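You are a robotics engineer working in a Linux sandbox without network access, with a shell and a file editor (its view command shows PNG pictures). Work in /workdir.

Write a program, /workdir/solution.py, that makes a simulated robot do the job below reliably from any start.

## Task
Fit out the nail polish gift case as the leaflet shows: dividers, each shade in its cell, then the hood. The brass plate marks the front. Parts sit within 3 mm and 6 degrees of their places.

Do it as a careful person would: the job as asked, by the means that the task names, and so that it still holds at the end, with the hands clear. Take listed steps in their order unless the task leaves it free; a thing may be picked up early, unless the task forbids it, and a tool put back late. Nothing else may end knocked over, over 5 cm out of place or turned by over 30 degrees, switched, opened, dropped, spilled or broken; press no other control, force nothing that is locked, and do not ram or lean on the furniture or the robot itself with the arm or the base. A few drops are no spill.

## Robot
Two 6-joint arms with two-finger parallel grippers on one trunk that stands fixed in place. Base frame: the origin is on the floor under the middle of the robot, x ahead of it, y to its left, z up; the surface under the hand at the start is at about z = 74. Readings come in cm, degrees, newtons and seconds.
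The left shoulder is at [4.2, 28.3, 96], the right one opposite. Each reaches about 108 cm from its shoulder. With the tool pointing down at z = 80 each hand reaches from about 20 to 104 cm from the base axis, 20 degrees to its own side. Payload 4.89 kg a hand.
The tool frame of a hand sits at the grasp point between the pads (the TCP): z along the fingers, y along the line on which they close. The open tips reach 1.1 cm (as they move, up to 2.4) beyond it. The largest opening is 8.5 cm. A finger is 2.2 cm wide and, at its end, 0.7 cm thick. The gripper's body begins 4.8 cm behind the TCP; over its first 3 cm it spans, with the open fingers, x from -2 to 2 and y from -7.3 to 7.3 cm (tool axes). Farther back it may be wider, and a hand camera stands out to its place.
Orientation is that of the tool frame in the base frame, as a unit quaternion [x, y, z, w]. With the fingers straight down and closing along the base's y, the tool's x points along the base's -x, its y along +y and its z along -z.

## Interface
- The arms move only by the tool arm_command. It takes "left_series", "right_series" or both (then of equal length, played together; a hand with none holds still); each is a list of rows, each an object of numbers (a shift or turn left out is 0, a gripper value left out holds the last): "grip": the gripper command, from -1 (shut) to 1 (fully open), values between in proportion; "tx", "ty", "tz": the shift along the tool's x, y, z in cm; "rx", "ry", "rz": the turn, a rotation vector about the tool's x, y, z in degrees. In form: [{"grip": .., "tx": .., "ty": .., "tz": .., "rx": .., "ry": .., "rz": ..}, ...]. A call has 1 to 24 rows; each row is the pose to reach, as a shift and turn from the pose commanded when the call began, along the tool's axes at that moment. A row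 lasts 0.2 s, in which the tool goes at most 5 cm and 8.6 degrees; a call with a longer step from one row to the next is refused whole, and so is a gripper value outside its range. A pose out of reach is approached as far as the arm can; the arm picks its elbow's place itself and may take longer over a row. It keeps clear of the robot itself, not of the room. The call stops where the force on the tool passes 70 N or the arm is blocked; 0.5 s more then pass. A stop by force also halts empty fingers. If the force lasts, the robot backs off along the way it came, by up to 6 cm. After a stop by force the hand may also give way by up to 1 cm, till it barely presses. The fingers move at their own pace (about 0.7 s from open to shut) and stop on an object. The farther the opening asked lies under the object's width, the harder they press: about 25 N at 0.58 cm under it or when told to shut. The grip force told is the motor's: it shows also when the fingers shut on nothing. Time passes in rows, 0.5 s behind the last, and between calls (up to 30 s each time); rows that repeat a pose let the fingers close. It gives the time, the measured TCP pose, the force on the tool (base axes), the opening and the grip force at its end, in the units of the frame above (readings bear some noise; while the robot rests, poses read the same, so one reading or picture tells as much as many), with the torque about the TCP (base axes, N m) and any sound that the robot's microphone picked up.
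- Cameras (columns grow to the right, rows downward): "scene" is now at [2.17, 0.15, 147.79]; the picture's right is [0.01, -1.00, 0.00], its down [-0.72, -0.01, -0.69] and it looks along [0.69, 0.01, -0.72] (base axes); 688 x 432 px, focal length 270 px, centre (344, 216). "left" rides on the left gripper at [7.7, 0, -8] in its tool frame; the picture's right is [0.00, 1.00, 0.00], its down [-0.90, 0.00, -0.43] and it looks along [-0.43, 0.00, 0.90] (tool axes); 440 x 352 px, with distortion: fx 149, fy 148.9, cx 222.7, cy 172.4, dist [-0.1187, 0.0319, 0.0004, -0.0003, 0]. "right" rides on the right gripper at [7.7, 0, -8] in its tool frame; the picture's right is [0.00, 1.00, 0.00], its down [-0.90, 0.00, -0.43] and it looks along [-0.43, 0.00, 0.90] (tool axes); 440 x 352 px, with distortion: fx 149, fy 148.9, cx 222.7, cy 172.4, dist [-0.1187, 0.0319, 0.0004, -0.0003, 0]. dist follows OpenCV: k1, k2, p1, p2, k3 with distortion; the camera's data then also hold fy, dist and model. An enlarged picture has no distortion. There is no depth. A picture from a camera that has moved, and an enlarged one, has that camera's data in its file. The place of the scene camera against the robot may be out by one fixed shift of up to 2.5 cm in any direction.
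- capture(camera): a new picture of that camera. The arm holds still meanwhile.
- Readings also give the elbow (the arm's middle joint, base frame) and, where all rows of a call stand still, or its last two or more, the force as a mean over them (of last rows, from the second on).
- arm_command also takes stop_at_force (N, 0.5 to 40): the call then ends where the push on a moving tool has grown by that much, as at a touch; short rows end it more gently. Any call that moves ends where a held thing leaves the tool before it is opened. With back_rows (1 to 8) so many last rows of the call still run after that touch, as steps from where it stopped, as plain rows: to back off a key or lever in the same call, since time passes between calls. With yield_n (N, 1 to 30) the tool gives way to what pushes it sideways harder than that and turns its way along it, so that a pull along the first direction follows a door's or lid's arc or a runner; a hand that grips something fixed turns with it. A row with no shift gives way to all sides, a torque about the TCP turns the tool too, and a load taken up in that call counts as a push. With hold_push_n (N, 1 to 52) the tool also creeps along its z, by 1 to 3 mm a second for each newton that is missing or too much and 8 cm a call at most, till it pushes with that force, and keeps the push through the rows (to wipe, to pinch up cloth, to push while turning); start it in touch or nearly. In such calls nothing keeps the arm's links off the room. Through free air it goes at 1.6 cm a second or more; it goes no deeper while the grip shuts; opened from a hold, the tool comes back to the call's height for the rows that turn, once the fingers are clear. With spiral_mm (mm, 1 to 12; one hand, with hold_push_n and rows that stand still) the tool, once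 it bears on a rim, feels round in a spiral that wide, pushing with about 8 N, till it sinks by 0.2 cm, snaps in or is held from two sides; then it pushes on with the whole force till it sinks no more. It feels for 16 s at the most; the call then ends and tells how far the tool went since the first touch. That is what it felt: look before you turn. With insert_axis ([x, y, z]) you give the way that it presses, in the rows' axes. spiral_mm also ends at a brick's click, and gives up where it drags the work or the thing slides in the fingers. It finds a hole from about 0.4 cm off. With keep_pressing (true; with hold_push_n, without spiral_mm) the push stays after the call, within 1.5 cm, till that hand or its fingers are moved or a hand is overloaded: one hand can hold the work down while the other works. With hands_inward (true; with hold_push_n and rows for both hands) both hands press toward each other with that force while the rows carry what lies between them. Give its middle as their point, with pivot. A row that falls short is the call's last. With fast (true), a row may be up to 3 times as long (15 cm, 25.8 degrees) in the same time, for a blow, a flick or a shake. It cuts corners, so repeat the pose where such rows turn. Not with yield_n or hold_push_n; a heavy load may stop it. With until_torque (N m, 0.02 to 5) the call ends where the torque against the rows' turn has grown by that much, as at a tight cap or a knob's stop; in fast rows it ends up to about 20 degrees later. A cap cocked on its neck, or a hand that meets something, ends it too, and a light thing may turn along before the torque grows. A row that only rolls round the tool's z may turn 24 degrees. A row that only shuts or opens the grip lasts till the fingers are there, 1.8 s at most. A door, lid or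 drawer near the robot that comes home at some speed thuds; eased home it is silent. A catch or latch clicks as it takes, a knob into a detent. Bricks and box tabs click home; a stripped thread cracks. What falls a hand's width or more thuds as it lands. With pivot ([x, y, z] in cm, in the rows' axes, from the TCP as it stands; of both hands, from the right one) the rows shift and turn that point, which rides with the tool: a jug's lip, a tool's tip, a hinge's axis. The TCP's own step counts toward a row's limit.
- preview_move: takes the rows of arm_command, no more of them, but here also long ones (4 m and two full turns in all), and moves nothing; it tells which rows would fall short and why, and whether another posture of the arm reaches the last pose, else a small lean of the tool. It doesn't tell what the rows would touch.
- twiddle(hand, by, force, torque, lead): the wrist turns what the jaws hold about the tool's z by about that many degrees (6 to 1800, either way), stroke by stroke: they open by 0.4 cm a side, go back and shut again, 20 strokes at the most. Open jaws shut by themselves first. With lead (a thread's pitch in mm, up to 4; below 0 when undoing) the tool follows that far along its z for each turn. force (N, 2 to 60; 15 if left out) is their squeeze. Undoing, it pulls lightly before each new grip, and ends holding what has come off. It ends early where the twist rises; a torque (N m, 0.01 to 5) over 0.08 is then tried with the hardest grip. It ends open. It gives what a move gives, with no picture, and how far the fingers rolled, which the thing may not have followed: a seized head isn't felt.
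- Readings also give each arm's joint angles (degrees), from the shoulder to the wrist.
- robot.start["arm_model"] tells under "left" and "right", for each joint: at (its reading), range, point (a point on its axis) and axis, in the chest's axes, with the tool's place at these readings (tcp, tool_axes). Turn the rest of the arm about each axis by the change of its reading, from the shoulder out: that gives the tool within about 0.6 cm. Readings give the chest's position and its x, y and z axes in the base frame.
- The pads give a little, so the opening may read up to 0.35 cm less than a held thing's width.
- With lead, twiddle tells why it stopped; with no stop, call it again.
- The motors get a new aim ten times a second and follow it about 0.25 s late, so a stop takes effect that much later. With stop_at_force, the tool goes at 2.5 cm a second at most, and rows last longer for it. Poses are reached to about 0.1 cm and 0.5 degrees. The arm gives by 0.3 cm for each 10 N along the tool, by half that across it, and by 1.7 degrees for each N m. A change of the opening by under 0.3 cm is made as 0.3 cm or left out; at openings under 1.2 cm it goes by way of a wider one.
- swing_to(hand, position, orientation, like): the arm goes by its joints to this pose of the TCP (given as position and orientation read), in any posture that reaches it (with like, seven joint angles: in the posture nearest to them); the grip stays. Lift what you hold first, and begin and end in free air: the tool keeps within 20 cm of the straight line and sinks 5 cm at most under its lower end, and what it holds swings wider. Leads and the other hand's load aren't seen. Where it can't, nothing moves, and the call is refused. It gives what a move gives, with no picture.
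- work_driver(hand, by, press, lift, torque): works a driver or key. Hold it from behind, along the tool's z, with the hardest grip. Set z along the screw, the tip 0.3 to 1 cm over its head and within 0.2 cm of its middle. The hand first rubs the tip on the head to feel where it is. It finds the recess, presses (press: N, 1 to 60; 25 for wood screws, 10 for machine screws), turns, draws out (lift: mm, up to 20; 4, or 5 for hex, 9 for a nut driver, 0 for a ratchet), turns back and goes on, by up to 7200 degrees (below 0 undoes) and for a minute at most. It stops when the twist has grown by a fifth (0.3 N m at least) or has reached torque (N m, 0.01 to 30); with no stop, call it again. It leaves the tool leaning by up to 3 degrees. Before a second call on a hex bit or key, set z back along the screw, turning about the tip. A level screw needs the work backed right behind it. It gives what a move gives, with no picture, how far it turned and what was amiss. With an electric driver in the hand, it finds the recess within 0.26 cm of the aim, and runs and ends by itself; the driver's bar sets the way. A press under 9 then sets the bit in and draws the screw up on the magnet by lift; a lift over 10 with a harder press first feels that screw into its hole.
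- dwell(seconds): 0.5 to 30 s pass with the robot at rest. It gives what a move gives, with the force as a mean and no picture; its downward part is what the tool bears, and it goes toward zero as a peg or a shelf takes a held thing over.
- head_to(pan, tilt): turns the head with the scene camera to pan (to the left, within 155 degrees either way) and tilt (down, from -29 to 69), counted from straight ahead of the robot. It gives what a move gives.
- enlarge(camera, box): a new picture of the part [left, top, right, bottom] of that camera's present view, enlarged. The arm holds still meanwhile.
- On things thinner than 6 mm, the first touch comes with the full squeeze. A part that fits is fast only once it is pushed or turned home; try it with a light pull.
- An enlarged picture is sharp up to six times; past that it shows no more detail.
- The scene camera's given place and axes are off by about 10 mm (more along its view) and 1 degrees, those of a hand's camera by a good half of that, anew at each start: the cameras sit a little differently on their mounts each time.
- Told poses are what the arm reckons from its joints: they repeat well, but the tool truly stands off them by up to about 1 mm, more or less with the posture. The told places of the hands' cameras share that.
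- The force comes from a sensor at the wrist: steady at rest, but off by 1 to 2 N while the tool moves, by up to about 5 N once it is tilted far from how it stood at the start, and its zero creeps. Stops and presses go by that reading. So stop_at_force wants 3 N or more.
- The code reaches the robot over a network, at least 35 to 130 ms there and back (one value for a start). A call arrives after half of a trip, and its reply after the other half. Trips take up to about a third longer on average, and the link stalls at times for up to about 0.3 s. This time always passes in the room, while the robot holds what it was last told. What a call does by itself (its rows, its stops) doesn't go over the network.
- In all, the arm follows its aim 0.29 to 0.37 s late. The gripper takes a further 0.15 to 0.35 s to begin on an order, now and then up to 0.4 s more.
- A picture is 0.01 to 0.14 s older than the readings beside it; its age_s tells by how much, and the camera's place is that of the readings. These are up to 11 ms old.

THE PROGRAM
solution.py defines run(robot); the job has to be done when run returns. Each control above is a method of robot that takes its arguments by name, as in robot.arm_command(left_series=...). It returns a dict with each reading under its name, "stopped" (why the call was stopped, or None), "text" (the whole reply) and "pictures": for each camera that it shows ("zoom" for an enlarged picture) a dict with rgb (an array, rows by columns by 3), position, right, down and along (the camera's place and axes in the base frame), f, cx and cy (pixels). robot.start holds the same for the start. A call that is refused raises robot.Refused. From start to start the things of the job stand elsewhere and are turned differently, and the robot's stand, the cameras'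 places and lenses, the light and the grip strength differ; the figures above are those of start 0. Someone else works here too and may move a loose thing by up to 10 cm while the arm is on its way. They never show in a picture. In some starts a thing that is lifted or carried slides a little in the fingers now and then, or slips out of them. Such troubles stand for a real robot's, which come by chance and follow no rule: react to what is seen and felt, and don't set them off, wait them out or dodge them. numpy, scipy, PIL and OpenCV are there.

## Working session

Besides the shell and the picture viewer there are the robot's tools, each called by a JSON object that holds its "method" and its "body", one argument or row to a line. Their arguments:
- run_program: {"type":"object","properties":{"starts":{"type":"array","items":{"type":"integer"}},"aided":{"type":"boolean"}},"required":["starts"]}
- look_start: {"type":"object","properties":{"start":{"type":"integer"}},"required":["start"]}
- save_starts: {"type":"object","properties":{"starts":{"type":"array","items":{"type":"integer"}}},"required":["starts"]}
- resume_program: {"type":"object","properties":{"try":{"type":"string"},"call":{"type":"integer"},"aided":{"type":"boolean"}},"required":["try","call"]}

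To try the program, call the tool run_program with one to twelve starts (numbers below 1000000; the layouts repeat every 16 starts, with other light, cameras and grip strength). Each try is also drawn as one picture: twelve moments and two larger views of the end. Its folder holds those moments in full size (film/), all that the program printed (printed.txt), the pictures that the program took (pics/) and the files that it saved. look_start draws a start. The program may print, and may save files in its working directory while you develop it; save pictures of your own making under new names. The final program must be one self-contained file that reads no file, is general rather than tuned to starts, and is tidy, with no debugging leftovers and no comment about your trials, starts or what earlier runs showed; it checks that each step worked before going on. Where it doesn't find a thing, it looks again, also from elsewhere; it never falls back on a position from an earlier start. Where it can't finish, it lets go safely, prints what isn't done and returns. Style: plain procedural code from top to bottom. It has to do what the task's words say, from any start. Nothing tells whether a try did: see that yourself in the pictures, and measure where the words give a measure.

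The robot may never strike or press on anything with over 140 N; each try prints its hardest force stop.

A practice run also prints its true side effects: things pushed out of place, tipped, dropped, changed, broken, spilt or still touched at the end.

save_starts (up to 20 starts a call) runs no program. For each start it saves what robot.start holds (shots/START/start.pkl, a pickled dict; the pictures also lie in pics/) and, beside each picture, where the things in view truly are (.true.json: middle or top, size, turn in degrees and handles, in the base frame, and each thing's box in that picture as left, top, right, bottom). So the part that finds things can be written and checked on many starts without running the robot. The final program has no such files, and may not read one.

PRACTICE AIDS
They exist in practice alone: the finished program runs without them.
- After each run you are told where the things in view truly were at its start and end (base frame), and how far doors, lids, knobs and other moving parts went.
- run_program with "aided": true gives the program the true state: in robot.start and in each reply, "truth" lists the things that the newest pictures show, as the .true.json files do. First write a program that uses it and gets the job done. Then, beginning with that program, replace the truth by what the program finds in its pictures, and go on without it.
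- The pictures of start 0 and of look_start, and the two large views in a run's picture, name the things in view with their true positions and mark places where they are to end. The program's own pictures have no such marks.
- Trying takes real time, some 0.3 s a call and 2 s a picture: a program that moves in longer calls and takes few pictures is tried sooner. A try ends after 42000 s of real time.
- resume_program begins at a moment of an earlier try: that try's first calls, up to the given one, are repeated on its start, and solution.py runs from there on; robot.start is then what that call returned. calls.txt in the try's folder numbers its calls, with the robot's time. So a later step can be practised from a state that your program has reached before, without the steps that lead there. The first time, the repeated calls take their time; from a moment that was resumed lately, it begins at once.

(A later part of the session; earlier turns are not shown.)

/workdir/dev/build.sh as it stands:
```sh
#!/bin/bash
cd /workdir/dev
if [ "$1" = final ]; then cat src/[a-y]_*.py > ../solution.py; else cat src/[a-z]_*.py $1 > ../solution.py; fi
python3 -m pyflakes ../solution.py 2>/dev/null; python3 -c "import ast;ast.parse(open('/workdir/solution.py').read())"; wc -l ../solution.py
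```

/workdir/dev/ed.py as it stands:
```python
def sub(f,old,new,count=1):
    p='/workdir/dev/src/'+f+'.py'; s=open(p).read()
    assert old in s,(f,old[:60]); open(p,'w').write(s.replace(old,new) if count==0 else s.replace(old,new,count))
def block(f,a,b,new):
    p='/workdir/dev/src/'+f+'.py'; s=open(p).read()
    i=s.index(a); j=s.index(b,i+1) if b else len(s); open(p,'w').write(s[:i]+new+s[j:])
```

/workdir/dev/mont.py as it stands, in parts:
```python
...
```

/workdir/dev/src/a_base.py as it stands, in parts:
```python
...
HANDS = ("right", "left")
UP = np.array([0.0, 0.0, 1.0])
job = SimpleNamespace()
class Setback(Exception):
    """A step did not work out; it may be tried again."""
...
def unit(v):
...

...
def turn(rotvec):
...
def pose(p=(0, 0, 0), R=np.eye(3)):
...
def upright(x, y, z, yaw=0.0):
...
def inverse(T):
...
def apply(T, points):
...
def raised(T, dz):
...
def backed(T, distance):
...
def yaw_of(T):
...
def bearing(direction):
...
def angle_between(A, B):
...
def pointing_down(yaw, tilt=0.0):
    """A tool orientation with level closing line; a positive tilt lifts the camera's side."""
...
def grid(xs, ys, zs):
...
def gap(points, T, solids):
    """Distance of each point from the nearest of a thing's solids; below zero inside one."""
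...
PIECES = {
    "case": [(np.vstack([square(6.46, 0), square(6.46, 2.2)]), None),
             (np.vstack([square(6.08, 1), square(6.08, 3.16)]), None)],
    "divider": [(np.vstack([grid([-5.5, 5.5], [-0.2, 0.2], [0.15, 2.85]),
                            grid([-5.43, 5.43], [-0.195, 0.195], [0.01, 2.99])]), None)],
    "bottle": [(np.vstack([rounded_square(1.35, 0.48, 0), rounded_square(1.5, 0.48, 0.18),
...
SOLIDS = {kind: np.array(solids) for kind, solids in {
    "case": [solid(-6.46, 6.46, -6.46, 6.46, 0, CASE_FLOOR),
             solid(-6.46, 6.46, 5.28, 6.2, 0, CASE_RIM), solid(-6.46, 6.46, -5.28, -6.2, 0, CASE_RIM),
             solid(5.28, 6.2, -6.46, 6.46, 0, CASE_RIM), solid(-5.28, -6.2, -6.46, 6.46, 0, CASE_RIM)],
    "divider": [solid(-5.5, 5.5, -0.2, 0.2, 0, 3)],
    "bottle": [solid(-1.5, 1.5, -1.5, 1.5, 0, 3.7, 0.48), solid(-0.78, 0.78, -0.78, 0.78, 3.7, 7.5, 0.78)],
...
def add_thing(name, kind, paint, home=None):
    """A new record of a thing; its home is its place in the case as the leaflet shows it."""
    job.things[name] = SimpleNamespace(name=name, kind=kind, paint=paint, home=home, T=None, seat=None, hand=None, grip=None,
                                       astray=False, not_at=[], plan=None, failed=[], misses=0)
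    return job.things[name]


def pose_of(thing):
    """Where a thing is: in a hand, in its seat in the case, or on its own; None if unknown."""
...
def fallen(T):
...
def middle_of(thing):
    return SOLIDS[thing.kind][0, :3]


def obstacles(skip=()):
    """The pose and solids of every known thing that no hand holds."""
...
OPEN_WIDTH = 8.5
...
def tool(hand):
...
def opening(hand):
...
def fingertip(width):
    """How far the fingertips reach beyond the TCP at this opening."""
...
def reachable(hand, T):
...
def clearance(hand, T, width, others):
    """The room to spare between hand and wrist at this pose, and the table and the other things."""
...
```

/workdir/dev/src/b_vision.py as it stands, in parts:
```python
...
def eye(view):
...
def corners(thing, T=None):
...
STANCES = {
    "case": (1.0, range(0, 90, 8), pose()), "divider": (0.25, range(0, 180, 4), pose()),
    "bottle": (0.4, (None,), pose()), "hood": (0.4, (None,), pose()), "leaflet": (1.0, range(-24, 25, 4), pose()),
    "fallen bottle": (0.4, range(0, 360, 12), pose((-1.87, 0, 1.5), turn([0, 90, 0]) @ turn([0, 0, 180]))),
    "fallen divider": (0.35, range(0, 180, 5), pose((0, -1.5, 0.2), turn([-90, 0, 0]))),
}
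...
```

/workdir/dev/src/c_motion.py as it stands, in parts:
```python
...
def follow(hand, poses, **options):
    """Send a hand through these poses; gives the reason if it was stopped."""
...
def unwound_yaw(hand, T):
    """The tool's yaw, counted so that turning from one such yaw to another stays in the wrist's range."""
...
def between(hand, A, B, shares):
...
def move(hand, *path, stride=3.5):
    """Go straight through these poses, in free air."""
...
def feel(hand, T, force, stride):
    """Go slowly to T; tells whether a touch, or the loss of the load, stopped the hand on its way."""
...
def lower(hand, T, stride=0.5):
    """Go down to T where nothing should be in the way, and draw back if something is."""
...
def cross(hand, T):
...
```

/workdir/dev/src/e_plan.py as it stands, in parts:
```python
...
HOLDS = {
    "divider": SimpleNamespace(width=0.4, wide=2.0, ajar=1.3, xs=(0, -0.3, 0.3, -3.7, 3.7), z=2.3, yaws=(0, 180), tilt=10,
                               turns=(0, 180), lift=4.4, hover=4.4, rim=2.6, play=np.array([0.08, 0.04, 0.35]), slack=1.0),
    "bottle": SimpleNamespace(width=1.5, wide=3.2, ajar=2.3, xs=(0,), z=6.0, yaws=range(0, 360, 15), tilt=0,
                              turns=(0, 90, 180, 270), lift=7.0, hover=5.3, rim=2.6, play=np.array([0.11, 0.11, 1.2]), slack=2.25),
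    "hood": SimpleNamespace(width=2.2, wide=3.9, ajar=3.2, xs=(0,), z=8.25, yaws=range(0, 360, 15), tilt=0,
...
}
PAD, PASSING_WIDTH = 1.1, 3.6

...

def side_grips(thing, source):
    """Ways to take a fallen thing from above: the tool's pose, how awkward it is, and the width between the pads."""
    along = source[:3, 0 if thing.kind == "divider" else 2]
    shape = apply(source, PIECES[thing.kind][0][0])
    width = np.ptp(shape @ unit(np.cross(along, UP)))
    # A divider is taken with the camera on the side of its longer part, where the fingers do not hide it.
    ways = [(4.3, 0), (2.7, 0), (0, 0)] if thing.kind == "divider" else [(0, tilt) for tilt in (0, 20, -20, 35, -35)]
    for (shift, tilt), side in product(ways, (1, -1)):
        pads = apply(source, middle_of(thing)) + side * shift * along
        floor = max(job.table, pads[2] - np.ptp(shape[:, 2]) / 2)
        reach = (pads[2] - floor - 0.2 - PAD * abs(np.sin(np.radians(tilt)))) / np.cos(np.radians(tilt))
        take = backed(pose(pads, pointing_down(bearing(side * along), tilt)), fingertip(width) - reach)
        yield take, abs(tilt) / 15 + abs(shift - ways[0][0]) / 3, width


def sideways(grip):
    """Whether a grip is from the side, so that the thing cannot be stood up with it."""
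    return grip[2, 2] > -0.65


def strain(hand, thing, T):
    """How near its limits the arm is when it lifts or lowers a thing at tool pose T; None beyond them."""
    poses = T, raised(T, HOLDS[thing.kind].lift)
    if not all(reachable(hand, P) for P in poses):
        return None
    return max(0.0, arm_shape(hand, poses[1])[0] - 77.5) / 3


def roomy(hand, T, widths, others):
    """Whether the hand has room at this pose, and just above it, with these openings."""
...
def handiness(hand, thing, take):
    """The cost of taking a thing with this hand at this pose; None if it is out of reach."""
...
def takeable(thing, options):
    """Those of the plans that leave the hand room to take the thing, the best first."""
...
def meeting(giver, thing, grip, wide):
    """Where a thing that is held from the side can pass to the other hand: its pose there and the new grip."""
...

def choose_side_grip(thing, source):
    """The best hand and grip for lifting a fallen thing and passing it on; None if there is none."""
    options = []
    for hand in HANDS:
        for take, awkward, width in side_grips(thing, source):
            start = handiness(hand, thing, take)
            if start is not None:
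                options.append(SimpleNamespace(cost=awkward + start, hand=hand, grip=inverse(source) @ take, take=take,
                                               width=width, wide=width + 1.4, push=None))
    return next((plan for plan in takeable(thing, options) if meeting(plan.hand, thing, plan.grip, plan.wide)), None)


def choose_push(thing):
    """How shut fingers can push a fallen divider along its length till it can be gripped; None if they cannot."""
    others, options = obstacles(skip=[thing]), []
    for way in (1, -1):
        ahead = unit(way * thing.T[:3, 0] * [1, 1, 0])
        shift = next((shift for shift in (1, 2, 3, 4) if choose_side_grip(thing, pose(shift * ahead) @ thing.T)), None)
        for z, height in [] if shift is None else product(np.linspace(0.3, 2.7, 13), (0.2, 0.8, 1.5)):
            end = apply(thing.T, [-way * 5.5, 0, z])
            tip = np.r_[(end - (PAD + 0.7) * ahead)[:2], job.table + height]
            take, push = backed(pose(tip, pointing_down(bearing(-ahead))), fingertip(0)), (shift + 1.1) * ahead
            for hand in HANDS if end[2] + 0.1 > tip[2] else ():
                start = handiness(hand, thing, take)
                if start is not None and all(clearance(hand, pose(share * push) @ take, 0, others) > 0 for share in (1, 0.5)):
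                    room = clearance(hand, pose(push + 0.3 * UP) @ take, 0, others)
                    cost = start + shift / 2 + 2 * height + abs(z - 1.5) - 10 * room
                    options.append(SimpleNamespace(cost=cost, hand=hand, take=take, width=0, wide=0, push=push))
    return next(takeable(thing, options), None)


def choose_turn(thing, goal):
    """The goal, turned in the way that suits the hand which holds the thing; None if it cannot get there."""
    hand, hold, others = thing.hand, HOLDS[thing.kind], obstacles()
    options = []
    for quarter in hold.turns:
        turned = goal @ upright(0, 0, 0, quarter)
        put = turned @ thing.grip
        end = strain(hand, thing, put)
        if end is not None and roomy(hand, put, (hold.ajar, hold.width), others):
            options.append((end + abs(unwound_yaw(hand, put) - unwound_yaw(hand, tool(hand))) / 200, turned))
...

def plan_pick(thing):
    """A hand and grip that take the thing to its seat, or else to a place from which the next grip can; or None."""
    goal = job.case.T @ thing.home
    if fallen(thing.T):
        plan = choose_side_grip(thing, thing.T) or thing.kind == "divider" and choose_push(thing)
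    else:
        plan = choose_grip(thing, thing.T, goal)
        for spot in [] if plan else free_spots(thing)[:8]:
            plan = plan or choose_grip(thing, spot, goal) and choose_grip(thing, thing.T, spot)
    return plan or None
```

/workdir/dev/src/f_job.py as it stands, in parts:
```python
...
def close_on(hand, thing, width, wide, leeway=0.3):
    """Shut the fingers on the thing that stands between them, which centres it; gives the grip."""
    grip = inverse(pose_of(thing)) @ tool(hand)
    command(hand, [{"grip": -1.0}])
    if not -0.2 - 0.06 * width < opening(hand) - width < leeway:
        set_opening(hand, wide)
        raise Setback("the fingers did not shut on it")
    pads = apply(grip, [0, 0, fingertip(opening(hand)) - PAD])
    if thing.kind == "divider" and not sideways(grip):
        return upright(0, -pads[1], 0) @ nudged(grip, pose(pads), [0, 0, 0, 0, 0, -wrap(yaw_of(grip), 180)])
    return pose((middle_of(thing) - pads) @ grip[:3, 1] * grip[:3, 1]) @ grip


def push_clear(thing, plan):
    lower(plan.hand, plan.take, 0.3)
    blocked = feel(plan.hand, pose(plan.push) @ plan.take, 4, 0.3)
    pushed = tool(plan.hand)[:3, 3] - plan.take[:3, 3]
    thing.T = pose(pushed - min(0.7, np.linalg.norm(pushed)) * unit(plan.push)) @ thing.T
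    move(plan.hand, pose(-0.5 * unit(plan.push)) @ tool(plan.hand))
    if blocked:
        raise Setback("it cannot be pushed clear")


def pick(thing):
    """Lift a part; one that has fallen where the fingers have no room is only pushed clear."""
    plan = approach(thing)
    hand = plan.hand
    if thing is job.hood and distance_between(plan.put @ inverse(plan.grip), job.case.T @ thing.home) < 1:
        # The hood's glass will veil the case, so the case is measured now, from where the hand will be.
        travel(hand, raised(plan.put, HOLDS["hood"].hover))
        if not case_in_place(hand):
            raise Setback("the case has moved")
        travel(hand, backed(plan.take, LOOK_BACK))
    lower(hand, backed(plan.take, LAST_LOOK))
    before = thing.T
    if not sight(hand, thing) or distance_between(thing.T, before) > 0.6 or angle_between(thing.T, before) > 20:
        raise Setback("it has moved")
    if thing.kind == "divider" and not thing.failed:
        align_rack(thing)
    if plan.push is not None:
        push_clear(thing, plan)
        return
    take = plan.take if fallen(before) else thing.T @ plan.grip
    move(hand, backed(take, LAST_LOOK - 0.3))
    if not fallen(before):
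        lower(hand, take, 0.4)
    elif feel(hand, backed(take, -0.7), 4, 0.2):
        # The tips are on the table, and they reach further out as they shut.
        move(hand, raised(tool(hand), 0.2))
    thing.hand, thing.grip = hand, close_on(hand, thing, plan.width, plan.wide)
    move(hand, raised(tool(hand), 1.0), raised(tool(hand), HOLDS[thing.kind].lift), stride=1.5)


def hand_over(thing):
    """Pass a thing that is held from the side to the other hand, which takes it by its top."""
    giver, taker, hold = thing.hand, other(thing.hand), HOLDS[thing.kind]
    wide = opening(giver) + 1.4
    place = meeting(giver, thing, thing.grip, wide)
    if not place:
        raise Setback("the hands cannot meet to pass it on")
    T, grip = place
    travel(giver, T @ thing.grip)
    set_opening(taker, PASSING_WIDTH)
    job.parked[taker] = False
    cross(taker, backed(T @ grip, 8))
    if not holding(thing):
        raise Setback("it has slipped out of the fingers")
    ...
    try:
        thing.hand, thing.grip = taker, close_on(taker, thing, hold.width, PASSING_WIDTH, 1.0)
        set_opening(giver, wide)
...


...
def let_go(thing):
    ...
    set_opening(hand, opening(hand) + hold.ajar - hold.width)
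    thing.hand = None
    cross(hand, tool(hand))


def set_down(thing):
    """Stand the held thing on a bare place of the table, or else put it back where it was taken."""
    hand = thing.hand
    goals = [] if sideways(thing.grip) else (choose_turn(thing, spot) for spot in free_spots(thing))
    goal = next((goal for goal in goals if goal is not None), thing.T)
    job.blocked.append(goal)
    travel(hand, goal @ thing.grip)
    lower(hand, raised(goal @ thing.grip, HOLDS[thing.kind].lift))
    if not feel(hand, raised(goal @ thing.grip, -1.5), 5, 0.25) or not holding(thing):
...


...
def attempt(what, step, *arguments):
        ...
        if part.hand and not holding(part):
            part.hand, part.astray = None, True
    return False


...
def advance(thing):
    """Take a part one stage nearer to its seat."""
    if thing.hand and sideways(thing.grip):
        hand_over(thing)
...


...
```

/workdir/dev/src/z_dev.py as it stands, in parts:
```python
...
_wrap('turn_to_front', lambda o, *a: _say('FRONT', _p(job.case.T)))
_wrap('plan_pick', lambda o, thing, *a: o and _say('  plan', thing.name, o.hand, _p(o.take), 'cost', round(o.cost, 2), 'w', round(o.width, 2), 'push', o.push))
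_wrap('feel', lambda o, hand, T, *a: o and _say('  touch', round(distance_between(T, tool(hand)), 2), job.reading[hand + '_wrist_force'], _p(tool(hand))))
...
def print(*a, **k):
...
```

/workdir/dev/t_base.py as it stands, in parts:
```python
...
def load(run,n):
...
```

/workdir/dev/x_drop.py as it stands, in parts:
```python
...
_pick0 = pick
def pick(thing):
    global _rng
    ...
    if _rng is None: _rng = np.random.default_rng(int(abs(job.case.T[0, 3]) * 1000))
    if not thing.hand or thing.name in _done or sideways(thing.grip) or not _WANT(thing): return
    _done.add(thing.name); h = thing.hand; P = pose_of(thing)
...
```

```bash
cd /workdir/dev && cp -r src src_018 && cat > e.py <<'E'
from ed import *
sub('a_base','''astray=False, not_at=[]''','''lying=False, astray=False, not_at=[]''')
sub('a_base','''    return SOLIDS[thing.kind][0, :3]
''','''    return SOLIDS[thing.kind][-1, [2, 5]].sum() / 2 * UP
''')
block('e_plan','def side_grips','def strain','''def side_grips(thing, source):
    """Ways to take a fallen thing from above: the tool's pose, how awkward it is, and the width between the pads."""
    along = source[:3, 0 if thing.kind == "divider" else 2]
    across = unit(np.cross(along, UP))
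    body = apply(source, PIECES[thing.kind][0][0])
    width, length = np.ptp(body @ across), np.ptp(corners(thing, source) @ along)
    if thing.kind == "divider":
        # The camera is on the side of its longer part, where the fingers do not hide it.
        ways = [(side * shift, side * along, 0, width, (4.3 - shift) / 3) for side in (1, -1) for shift in (4.3, 2.7, 0)]
    else:
        # A bottle is taken across its body, or else by its two ends.
        ways = [(shift, side * heading, tilt, span, abs(tilt) / 15 + span - width)
                for shift, heading, span in ((-1.9, along, width), (0, across, length))
                for side in (1, -1) for tilt in (0, 20, -20, 35, -35, 50, -50)]
    for shift, heading, tilt, span, awkward in ways:
        pads = apply(source, middle_of(thing)) + shift * along
        floor = max(job.table, pads[2] - np.ptp(body[:, 2]) / 2)
        reach = (pads[2] - floor - 0.2 - PAD * abs(np.sin(np.radians(tilt)))) / np.cos(np.radians(tilt))
        yield backed(pose(pads, pointing_down(bearing(heading), tilt)), fingertip(span) - reach), awkward, span


''')
block('e_plan','def choose_side_grip','def plan_pick','''def choose_side_grip(thing, source):
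    """The best hand and grip for lifting a fallen thing, if possible so that it can be passed on; or None."""
    options = []
    for hand in HANDS:
        for take, awkward, width in side_grips(thing, source):
            start = handiness(hand, thing, take)
            if start is not None:
                options.append(SimpleNamespace(cost=awkward + start, hand=hand, grip=inverse(source) @ take, take=take,
                                               width=width, wide=min(width + 1.4, OPEN_WIDTH), push=None))
    plans = list(takeable(thing, options))
    return next((plan for plan in plans if meeting(plan.hand, thing, plan.grip, plan.wide)), plans[0] if plans else None)


def push_length(thing, way):
    """How far a fallen divider has to slide along its length to give the fingers room; None if it cannot."""
    ahead = unit(way * thing.T[:3, 0] * [1, 1, 0])
    nose = apply(thing.T, grid([way * 5.5], [0], [0.4, 1.5, 2.6]))
    enough = None
    for length in range(1, 11):
        if any(gap(nose + length * ahead, T, solids).min() < 0.4 for T, solids in obstacles(skip=[thing, job.rack])):
            break
        fits = choose_side_grip(thing, pose(length * ahead) @ thing.T)
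        if enough:
            return length if fits else enough
        enough = length if fits else None
    return enough


def choose_push(thing):
    """How shut fingers can push a fallen divider along its length till it can be gripped; None if they cannot."""
    others, loose, options = obstacles(skip=[thing]), obstacles(skip=[thing, job.rack]), []
    for way in (1, -1):
        ahead, length = unit(way * thing.T[:3, 0] * [1, 1, 0]), push_length(thing, way)
        for z, height, yaw in product(np.linspace(0.3, 2.7, 13), (0.2, 0.8, 1.5), (0, 90, -90)) if length else ():
            end = apply(thing.T, [-way * 5.5, 0, z])
            tip = np.r_[(end - (RUN_UP + (0.8 if yaw else PAD)) * ahead)[:2], job.table + height]
            take, push = backed(pose(tip, pointing_down(bearing(-ahead) + yaw)), fingertip(0)), (length + RUN_UP) * ahead
            for hand in HANDS if end[2] + 0.1 > tip[2] else ():
                start = handiness(hand, thing, take)
                if start is not None and reachable(hand, pose(push) @ take):
                    room = clearance(hand, pose(push + 0.3 * UP) @ take, 0, others)
                    cost = start + length / 2 + 2 * height + abs(z - 1.5) + abs(yaw) / 90 - 10 * room
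                    options.append(SimpleNamespace(cost=cost, hand=hand, take=take, width=0, wide=0, push=push))
    for plan in takeable(thing, options):
        path = [pose(share * plan.push) @ plan.take for share in np.linspace(0, 1, 15)]
        if all(clearance(plan.hand, T, 0, others) > 0 and clearance(plan.hand, raised(T, 0.3), 0, loose) > 0.25 for T in path):
            return plan
    return None


def choose_turn(thing, goal, stance=np.eye(4)):
    """The goal, turned in the way that suits the hand which holds the thing; None if it cannot get there."""
    hand, hold, others = thing.hand, HOLDS[thing.kind], obstacles()
    widths = np.array([hold.ajar, hold.width]) + thing.lying * (opening(hand) - hold.width)
    options = []
    for quarter in hold.turns:
        turned = goal @ upright(0, 0, 0, quarter) @ stance
        put = turned @ thing.grip
        end = strain(hand, thing, put)
        if end is not None and roomy(hand, raised(put, thing.lying), widths, others):
            options.append((end + abs(unwound_yaw(hand, put) - unwound_yaw(hand, tool(hand))) / 200, turned))
    return min(options, key=lambda option: option[0])[1] if options else None


def free_spots(thing):
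    """Bare places on the table where a thing could be put, the handiest first."""
    spots = grid(np.arange(50, 90, 3), np.arange(-56, 42, 3), [job.table])
    room = np.min([gap(spots + UP, T, solids) for T, solids in obstacles(skip=[thing])], axis=0)
    size = max(np.linalg.norm(SOLIDS[thing.kind][0, 3:5]), 5.0 * thing.lying)
    spots = spots[(room > size + 3.5) & (gap(spots + UP, job.case.T, SOLIDS["case"]) > size + 6)]
    for T in job.blocked:
        spots = spots[np.linalg.norm(spots - T[:3, 3], axis=1) > 6]
    return [upright(*spot) for spot in spots[np.argsort(np.linalg.norm(spots[:, :2] - [64, -4], axis=1))]]


''')
sub('e_plan','PAD, PASSING_WIDTH = 1.1, 3.6','PAD, PASSING_WIDTH, RUN_UP = 1.1, 3.6, 0.7')
sub('f_job','if thing.kind == "divider" and not sideways(grip):','if thing.kind == "divider" and width < 1:')
sub('f_job','min(0.7, np.linalg.norm(pushed))','min(RUN_UP, np.linalg.norm(pushed))')
sub('f_job','angle_between(thing.T, before) > 20','angle_between(thing.T, before) > 25')
block('f_job','    if not fallen(before):\n        lower','    move(hand, raised(tool(hand), 1.0)','''    if fallen(before):
        # The tips feel for the table, then leave room for how much further they reach when shut.
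        further = fingertip(plan.width) - fingertip(plan.wide)
        feel(hand, backed(take, -0.55 - further), 4, 0.2)
        move(hand, backed(tool(hand), further + 0.05))
    else:
        lower(hand, take, 0.4)
    thing.hand, thing.grip, thing.lying = hand, close_on(hand, thing, plan.width, plan.wide), fallen(before)
''')
sub('f_job','''"""Pass a thing that is held from the side to the other hand, which takes it by its top."""''','''"""Pass a thing that is held as it lay to the other hand, which takes it by its top, if the hands can meet."""''')
sub('f_job','''        raise Setback("the hands cannot meet to pass it on")''','''        return''')
sub('f_job','''thing.hand, thing.grip = taker, close_on(taker, thing, hold.width, PASSING_WIDTH, 1.0)''','''thing.hand, thing.grip, thing.lying = taker, close_on(taker, thing, hold.width, PASSING_WIDTH, 1.0), False''')
block('f_job','def set_down','    job.blocked.append','''def set_down(thing):
    """Put the held thing on a bare place of the table, or else back where it was taken."""
    hand, stance = thing.hand, np.eye(4)
    if thing.lying:
        stance = pose(-np.r_[apply(thing.T, middle_of(thing))[:2], corners(thing, thing.T)[:, 2].min()]) @ thing.T
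    goals = (choose_turn(thing, spot, stance) for spot in free_spots(thing))
    goal = next((goal for goal in goals if goal is not None), thing.T)
''')
sub('f_job','if thing.hand and sideways(thing.grip):','if thing.hand and thing.lying:')
sub('f_job','''    thing.hand = None
    cross''','''    thing.hand, thing.lying = None, False
    cross''')
sub('f_job','part.hand, part.astray = None, True','part.hand, part.lying, part.astray = None, False, True')
E
python3 e.py && sed -i 's/sideways(thing.grip)/thing.lying/' x_drop.py && cat > t.py <<'E'
from t_base import *
def fix():
    for t in job.things.values(): t.lying=False
v=load('018_start21',184); fix()
th=job.things['back pink divider']; th.failed=[]
t0=time.time(); p=plan_pick(th); print(p and (p.hand,p.take[:3,3],yaw_of(p.take),p.push),time.time()-t0)
v=load('018_start19',306); fix()
th=job.things['right cream divider']; th.failed=[]
t0=time.time(); p=plan_pick(th); print(p and (p.hand,p.take[:3,3],yaw_of(p.take),p.push),time.time()-t0)
# far lying bottles
v=load('018_start24',324); fix()
rng=np.random.default_rng(0)
ok=0;n=0;rel=0
for b in [t for t in job.parts if t.kind=='bottle']:
    T0=b.T; res=''
    for k in range(12):
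        d=rng.uniform(1,5); a=k*30+rng.uniform(0,30)
        b.T=upright(*T0[:2,3],job.table,a)@pose((d,0,0))@STANCES['fallen bottle'][2]
        if min(gap(corners(b),T,s).min() for T,s in obstacles(skip=[b]))<0: res+=' '; continue
        p=plan_pick(b); n+=1; ok+=bool(p)
        res+='-' if not p else ('m' if meeting(p.hand,b,p.grip,p.wide) else 'r' if p.width<5 else 'P')
    b.T=T0; print(b.name,T0[:2,3],res)
print(ok,n, job.leaflet.T[:3,3])
E
OMP_NUM_THREADS=1 python3 t.py
```

```text
None 0.4296152591705322
('right', array([ 85.81, -18.57,  76.59]), np.float64(103.8106938678232), array([ 0.64, -2.62,  0.  ])) 0.22827506065368652
yellow polish [98.2  1.2]   --   -m-  
orange polish [78.2 27.2] mmmmmmmm  mm
red polish [81.8 18.8] mmrmmm PmPm 
green polish [90.2 18.4] mmmmP mmm-m 
white polish [97.8 17.2]  -Pr- --PP  
pink polish [63.   4.4] mmmmmmmm mmm
teal polish [69.1 -6.9] mmmmmmmmmm m
blue polish [74.4 19.4]    rmmmmmPm 
purple polish [92.   3.2]  -mmP   mPm 
70 80 [102.99   3.25  74.23]
```

```bash
cd /workdir/dev && cat > t.py <<'E'
from t_base import *
def fix():
    for t in job.things.values(): t.lying=False
v=load('018_start21',184); fix()
th=job.things['back pink divider']; th.failed=[]
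print([push_length(th,w) for w in (1,-1)])
names=[t.name for t in job.things.values() if t is not th and pose_of(t) is not None]
ahead=unit(th.T[:3,0]*[1,1,0])
for z in (0.3,1.5,2.7):
  for height in (0.2,0.8):
    for yaw in (0,90,-90):
        end = apply(th.T, [-5.5, 0, z])
        tip = np.r_[(end - (RUN_UP + (0.8 if yaw else PAD)) * ahead)[:2], job.table + height]
        take=backed(pose(tip, pointing_down(bearing(-ahead) + yaw)), fingertip(0))
        out=[]
        for s in (0,2,4.7):
            cs=[clearance('right',pose(s*ahead)@take,0,[o]) for o in obstacles(skip=[th])]; i=int(np.argmin(cs)); out.append(f"{names[i][:5]} {cs[i]:.2f}")
        print(z,height,yaw,round(end[2]-tip[2],2),[reachable(h,take) for h in HANDS],out)
v=load('018_start24',324); fix()
rng=np.random.default_rng(0)
for b in [t for t in job.parts if t.kind=='bottle']:
    T0=b.T; names=[t.name for t in job.things.values() if t is not b and pose_of(t) is not None]
    for k in range(12):
        d=rng.uniform(1,5); a=k*30+rng.uniform(0,30)
        b.T=upright(*T0[:2,3],job.table,a)@pose((d,0,0))@STANCES['fallen bottle'][2]
        if min(gap(corners(b),T,s).min() for T,s in obstacles(skip=[b]))<0: continue
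        if not plan_pick(b):
            out=[]
            for take,aw,w in side_grips(b,b.T):
                for h in HANDS:
                    if handiness(h,b,take) is not None:
                        cs=[clearance(h,take,min(w+1.4,8.5),[o]) for o in obstacles(skip=[b])]; i=int(np.argmin(cs)); out.append((round(cs[i],1),names[i][:5],round(w)))
            print(b.name,apply(b.T,middle_of(b))[:2],round(a),sorted(set(out))[::-1][:4])
    b.T=T0
E
OMP_NUM_THREADS=1 python3 t.py | sed 's/np.float64//g; s/np.True_/T/g; s/np.False_/F/g'
```

```text
[5, None]
0.3 0.2 0 0.49 [T, F] ['hood -0.12', 'rack -0.33', 'rack -0.33']
0.3 0.2 90 0.49 [T, F] ['rack 0.02', 'rack -0.33', 'rack -0.49']
0.3 0.2 -90 0.49 [F, F] ['rack 0.02', 'rack -0.33', 'rack -0.49']
0.3 0.8 0 -0.11 [T, F] ['hood -0.12', 'rack -0.03', 'rack -0.19']
0.3 0.8 90 -0.11 [T, F] ['rack 0.10', 'rack -0.33', 'rack -0.49']
0.3 0.8 -90 -0.11 [F, F] ['rack 0.10', 'rack -0.33', 'rack -0.49']
1.5 0.2 0 0.23 [T, F] ['hood -1.29', 'hood -1.17', 'hood -1.01']
1.5 0.2 90 0.23 [T, F] ['rack 0.01', 'rack -0.33', 'rack -0.33']
1.5 0.2 -90 0.23 [F, F] ['rack 0.01', 'rack -0.33', 'rack -0.33']
1.5 0.8 0 -0.37 [T, F] ['hood -0.80', 'hood -0.80', 'hood -0.80']
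1.5 0.8 90 -0.37 [T, F] ['rack 0.09', 'rack 0.03', 'rack 0.03']
1.5 0.8 -90 -0.37 [F, F] ['rack 0.09', 'rack 0.03', 'rack 0.03']
2.7 0.2 0 -0.03 [T, F] ['hood -1.40', 'hood -1.40', 'hood -1.40']
2.7 0.2 90 -0.03 [T, F] ['case 0.05', 'case 0.05', 'rack 0.00']
2.7 0.2 -90 -0.03 [F, F] ['case 0.05', 'case 0.05', 'rack 0.00']
2.7 0.8 0 -0.63 [T, F] ['hood -0.80', 'hood -0.80', 'hood -0.80']
2.7 0.8 90 -0.63 [T, F] ['rack 0.33', 'rack 0.21', 'rack 0.09']
2.7 0.8 -90 -0.63 [F, F] ['rack 0.33', 'rack 0.21', 'rack 0.09']
yellow polish [98.48  7.33] 87 [((-0.5), 'purpl', 7), ((-1.0), 'case', 7), ((-3.9), 'blue ', 7)]
yellow polish [96.22  6.12] 112 [((-0.9), 'white', 3), ((-0.9), 'purpl', 7), ((-1.0), 'purpl', 7), ((-1.2), 'purpl', 3)]
yellow polish [93.47 -2.15] 215 [((-0.4), 'teal ', 3), ((-0.8), 'purpl', 7), ((-0.9), 'purpl', 3), ((-1.1), 'purpl', 3)]
yellow polish [99.1  -2.78] 283 [((-1.1), 'purpl', 7), ((-2.7), 'teal ', 7)]
green polish [93.4  12.64] 299 [((-0.1), 'white', 3), ((-0.5), 'purpl', 7), ((-0.7), 'white', 3), ((-1.0), 'red p', 3)]
white polish [101.52  22.45] 55 [((-0.4), 'leafl', 7), ((-0.6), 'leafl', 7), ((-2.0), 'orang', 7), ((-2.4), 'case', 7)]
white polish [94.95 19.93] 136 [((-0.7), 'green', 7), ((-0.8), 'green', 3), ((-0.9), 'green', 7), ((-1.2), 'green', 3)]
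white polish [94.98 16.06] 202 [((-0.2), 'green', 3), ((-0.8), 'green', 7), ((-0.9), 'green', 3), ((-1.0), 'green', 7)]
white polish [93.22 14.46] 211 [((-0.6), 'green', 7), ((-1.2), 'green', 7), ((-1.2), 'green', 3), ((-1.3), 'green', 3)]
purple polish [96.63  8.19] 47 [((-0.8), 'yello', 3), ((-0.8), 'white', 7), ((-0.9), 'yello', 3), ((-1.3), 'white', 7)]
```

```bash
cd /workdir/dev && cat > e.py <<'E'
from ed import *
block('e_plan','def push_length','def choose_turn','''def choose_drag(thing):
    """How shut fingers that press on a fallen divider can slide it to where it can be gripped; None if they cannot."""
    others, options = obstacles(skip=[thing]), []
    body = apply(thing.T, grid(np.linspace(-5.5, 5.5, 12), [0], [0, 1.5, 3]))
    top, heading = apply(thing.T, middle_of(thing)) + 0.3 * UP, bearing(thing.T[:3, 0])
    for way in range(0, 360, 45):
        fitted = False
        for length in range(1, 5):
            drag = turn((heading + way) * UP) @ [length, 0, 0]
            if any(gap(body + drag, T, solids).min() < min(0.5, gap(body, T, solids).min() - 0.35) for T, solids in others):
                break
            # A place is safer if the one before it on the way would have done, too.
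            risk, fitted = 3 * (not fitted), choose_side_grip(thing, pose(drag) @ thing.T)
            for hand, yaw in product(HANDS, range(0, 360, 90)) if fitted else ():
                take = backed(pose(top, pointing_down(heading + yaw)), fingertip(0))
                start = handiness(hand, thing, take)
                if start is not None and reachable(hand, pose(drag) @ take):
                    options.append(SimpleNamespace(cost=start + length / 2 + risk, hand=hand, take=take, width=0, wide=0, drag=drag))
    return next((plan for plan in takeable(thing, options)
                 if all(roomy(plan.hand, pose(share * plan.drag) @ plan.take, [0], others) for share in (0.25, 0.5, 0.75, 1))), None)


''')
sub('e_plan','PAD, PASSING_WIDTH, RUN_UP = 1.1, 3.6, 0.7','PAD, PASSING_WIDTH = 1.1, 3.6')
sub('e_plan','push=None','drag=None',0)
sub('e_plan','choose_push(thing)','choose_drag(thing)')
block('f_job','def push_clear','def pick','''def drag_clear(thing, plan):
    """Press lightly on a lying divider and slide it along."""
    hand = plan.hand
    touched = feel(hand, backed(plan.take, -0.7), 3, 0.2)
    start = tool(hand)
    if touched:
        follow(hand, between(hand, start, pose(plan.drag) @ start, np.clip(np.arange(-1, 17) / 14, 0, 1)), hold_push_n=4)
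        thing.T = pose((tool(hand) - start)[:3, 3] * [1, 1, 0]) @ thing.T
    move(hand, raised(tool(hand), 1.5))
    if not touched:
        raise Setback("the fingers do not find it")


''')
sub('f_job','''    if plan.push is not None:
        push_clear(thing, plan)''','''    if plan.drag is not None:
        drag_clear(thing, plan)''')
sub('f_job','is only pushed clear','is only slid clear')
sub('z_dev',"'push', o.push","'drag', o.drag")
E
python3 e.py && cat > t.py <<'E'
from t_base import *
def fix():
    for t in job.things.values(): t.lying=False
for run,n,name in (('018_start21',184,'back pink divider'),('018_start21',100,'front pink divider'),('018_start19',306,'right cream divider'),('018_start19',280,'right cream divider'),('018_start24',219,'left cream divider'),('018_start24',298,'right cream divider')):
    v=load(run,n); fix()
    th=job.things[name]; th.failed=[]
    t0=time.time(); p=plan_pick(th); print(run,n,p and (p.hand,p.take[:3,3],round(yaw_of(p.take)),p.drag,round(p.cost,2)),time.time()-t0)
E
OMP_NUM_THREADS=1 python3 t.py | sed 's/np.float64//g'; ./build.sh x_drop.py
```

```text
018_start21 184 ('right', array([ 77.89, -31.94,  77.26]), -3, array([0.24, 3.99, 0.  ]), (5.09)) 0.23729991912841797
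018_start21 100 ('right', array([ 82.72, -32.38,  78.01]), -90, array([ 0., -3.,  0.]), (1.5)) 0.3145275115966797
018_start19 306 ('right', array([ 86.4 , -25.93,  77.17]), 14, array([ 2.57, -1.55,  0.  ]), (2.25)) 0.5925607681274414
018_start19 280 ('right', array([ 87.6 , -30.6 ,  77.13]), 104, array([ 0.48, -1.94,  0.  ]), (1.0)) 1.0880494117736816
018_start24 219 ('right', array([ 90.78, -16.61,  77.26]), -88, array([-0.11,  4.  ,  0.  ]), (2.2)) 0.40998291969299316
018_start24 298 ('right', array([ 79.35, -16.44,  78.22]), 68, array([-0.79,  1.84,  0.  ]), (1.0)) 1.4639089107513428
1808 ../solution.py
```

{"method": "run_program", "body": {
  "starts": [21,24],
  "aided": true
}}

```text
start 21: the program ran to its end; ended at 689 s after 351 calls; force stops 0; side effects: none; picture: runs/019_start21/film.png
truly, at the start (base frame, cm): gift case middle [70.2, -13.5, 75.6], turned 168.0 degrees; pink divider middle [80.5, -32.0, 76.1], turned -90.0 degrees; pink divider middle [84.5, -32.0, 76.1], turned -90.0 degrees; cream divider middle [88.5, -32.0, 76.1], turned -90.0 degrees; cream divider middle [92.5, -32.0, 76.1], turned -90.0 degrees; red polish bottle middle [94.7, 8.5, 77.7], turned -3.0 degrees; orange polish bottle middle [77.9, 19.4, 77.7], turned -155.0 degrees; yellow polish bottle middle [98.1, 2.3, 77.7], turned -120.0 degrees; pink polish bottle middle [91.1, -7.7, 77.7], turned 71.0 degrees; white polish bottle middle [86.9, 2.0, 77.7], turned 4.0 degrees; green polish bottle middle [82.5, -9.2, 77.7], turned 178.0 degrees; purple polish bottle middle [92.9, -14.9, 77.7], turned 157.0 degrees; blue polish bottle middle [87.2, 16.3, 77.7], turned -119.0 degrees; teal polish bottle middle [93.1, 16.8, 77.7], turned 150.0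 degrees; clear hood middle [66.6, -38.5, 78.4], turned -161.0 degrees
truly, at the end (base frame, cm): gift case middle [70.2, -13.5, 75.6], turned 168.0 degrees; pink divider middle [69.8, -15.3, 76.1], turned 168.0 degrees; pink divider middle [70.5, -11.7, 76.1], turned -12.0 degrees; cream divider middle [68.4, -13.1, 76.1], turned -102.0 degrees; cream divider middle [96.7, -31.9, 74.2], turned -84.0 degrees; red polish bottle middle [94.7, 8.5, 77.7], turned -3.0 degrees; orange polish bottle middle [77.9, 19.4, 77.7], turned -155.0 degrees; yellow polish bottle middle [98.1, 2.3, 77.7], turned -120.0 degrees; pink polish bottle middle [91.1, -7.7, 77.7], turned 71.0 degrees; white polish bottle middle [86.9, 2.0, 77.7], turned 4.0 degrees; green polish bottle middle [82.5, -9.2, 77.7], turned 178.0 degrees; purple polish bottle middle [92.9, -14.9, 77.7], turned 157.0 degrees; blue polish bottle middle [87.2, 16.3, 77.7], turned -119.0 degrees; teal polish bottle middle [93.1, 16.8, 77.7], turned 150.0 degrees; clear hood middle [66.6, -38.5, 78.4], turned -161.0 degrees
back pink divider: it has slipped out of the fingers
front pink divider: it has slipped out of the fingers
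front pink divider: the fingers did not shut on it
front pink divider: the fingers did not shut on it
left cream divider: it has slipped out of the fingers
left cream divider: no hand can take it from where it is
left cream divider: no hand can take it from where it is
left cream divider: no hand can take it from where it is
right cream divider: it has slipped out of the fingers
left cream divider: no hand can take it from where it is
left cream divider: no hand can take it from where it is
left cream divider: no hand can take it from where it is
left cream divider: no hand can take it from where it is
left cream divider: no hand can take it from where it is
left cream divider: no hand can take it from where it is
left cream divider: no hand can take it from where it is
left cream divider: no hand can take it from where it is
Not done: left cream divider, yellow polish, orange polish, red polish, green polish, white polish, pink polish, teal polish, blue polish, purple polish, hood

start 24: the program ran to its end; ended at 468 s after 261 calls; force stops 0; side effects: none; picture: runs/019_start24/film.png
truly, at the start (base frame, cm): gift case middle [80.4, 0.6, 75.6], turned -90.0 degrees; pink divider middle [75.5, -17.0, 76.1], turned -90.0 degrees; pink divider middle [79.5, -17.0, 76.1], turned -90.0 degrees; cream divider middle [83.5, -17.0, 76.1], turned -90.0 degrees; cream divider middle [87.5, -17.0, 76.1], turned -90.0 degrees; red polish bottle middle [82.0, 18.8, 77.7], turned 120.0 degrees; orange polish bottle middle [78.4, 27.0, 77.7], turned -168.0 degrees; yellow polish bottle middle [97.6, 1.2, 77.7], turned 101.0 degrees; pink polish bottle middle [62.7, 4.1, 77.7], turned -32.0 degrees; white polish bottle middle [96.7, 16.7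, 77.7], turned -154.0 degrees; green polish bottle middle [89.7, 18.1, 77.7], turned 146.0 degrees; purple polish bottle middle [91.4, 2.9, 77.7], turned 121.0 degrees; blue polish bottle middle [74.4, 19.2, 77.7], turned -70.0 degrees; teal polish bottle middle [68.7, -7.1, 77.7], turned -50.0 degrees; clear hood middle [94.9, -38.8, 78.4], turned 147.0 degrees
truly, at the end (base frame, cm): gift case middle [80.4, 0.6, 75.6], turned -90.0 degrees; pink divider middle [75.5, -16.8, 76.1], turned -90.0 degrees; pink divider middle [76.8, -17.5, 76.1], turned -93.0 degrees; cream divider middle [83.5, -17.0, 76.1], turned -90.0 degrees; cream divider middle [87.5, -17.0, 76.1], turned -90.0 degrees; red polish bottle middle [82.0, 18.8, 77.7], turned 120.0 degrees; orange polish bottle middle [78.4, 27.0, 77.7], turned -168.0 degrees; yellow polish bottle middle [97.6, 1.2, 77.7], turned 101.0 degrees; pink polish bottle middle [62.7, 4.1, 77.7], turned -32.0 degrees; white polish bottle middle [96.7, 16.7, 77.7], turned -154.0 degrees; green polish bottle middle [89.7, 18.1, 77.7], turned 146.0 degrees; purple polish bottle middle [91.4, 2.9, 77.7], turned 121.0 degrees; blue polish bottle middle [74.4, 19.2, 77.7], turned -70.0 degrees; teal polish bottle middle [68.7, -7.1, 77.7], turned -50.0 degrees; clear hood middle [94.9, -38.8, 78.4], turned 147.0 degrees
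back pink divider: it has slipped out of the fingers
back pink divider: the fingers did not shut on it
back pink divider: no hand can take it from where it is
back pink divider: no hand can take it from where it is
front pink divider: no hand can take it from where it is
front pink divider: no hand can take it from where it is
front pink divider: it is not where it was
front pink divider: it is not where it was
back pink divider: the hand met something on its way down
back pink divider: the hand met something on its way down
back pink divider: the hand met something on its way down
back pink divider: the hand met something on its way down
front pink divider: no hand can take it from where it is
front pink divider: it is not where it was
front pink divider: it is not where it was
front pink divider: it is not where it was
back pink divider: the hand met something on its way down
back pink divider: the hand met something on its way down
back pink divider: the hand met something on its way down
back pink divider: the hand met something on its way down
front pink divider: it is not where it was
front pink divider: it is not where it was
front pink divider: it is not where it was
front pink divider: it is not where it was
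Not done: back pink divider, front pink divider, left cream divider, right cream divider, yellow polish, orange polish, red polish, green polish, white polish, pink polish, teal polish, blue polish, purple polish, hood
```

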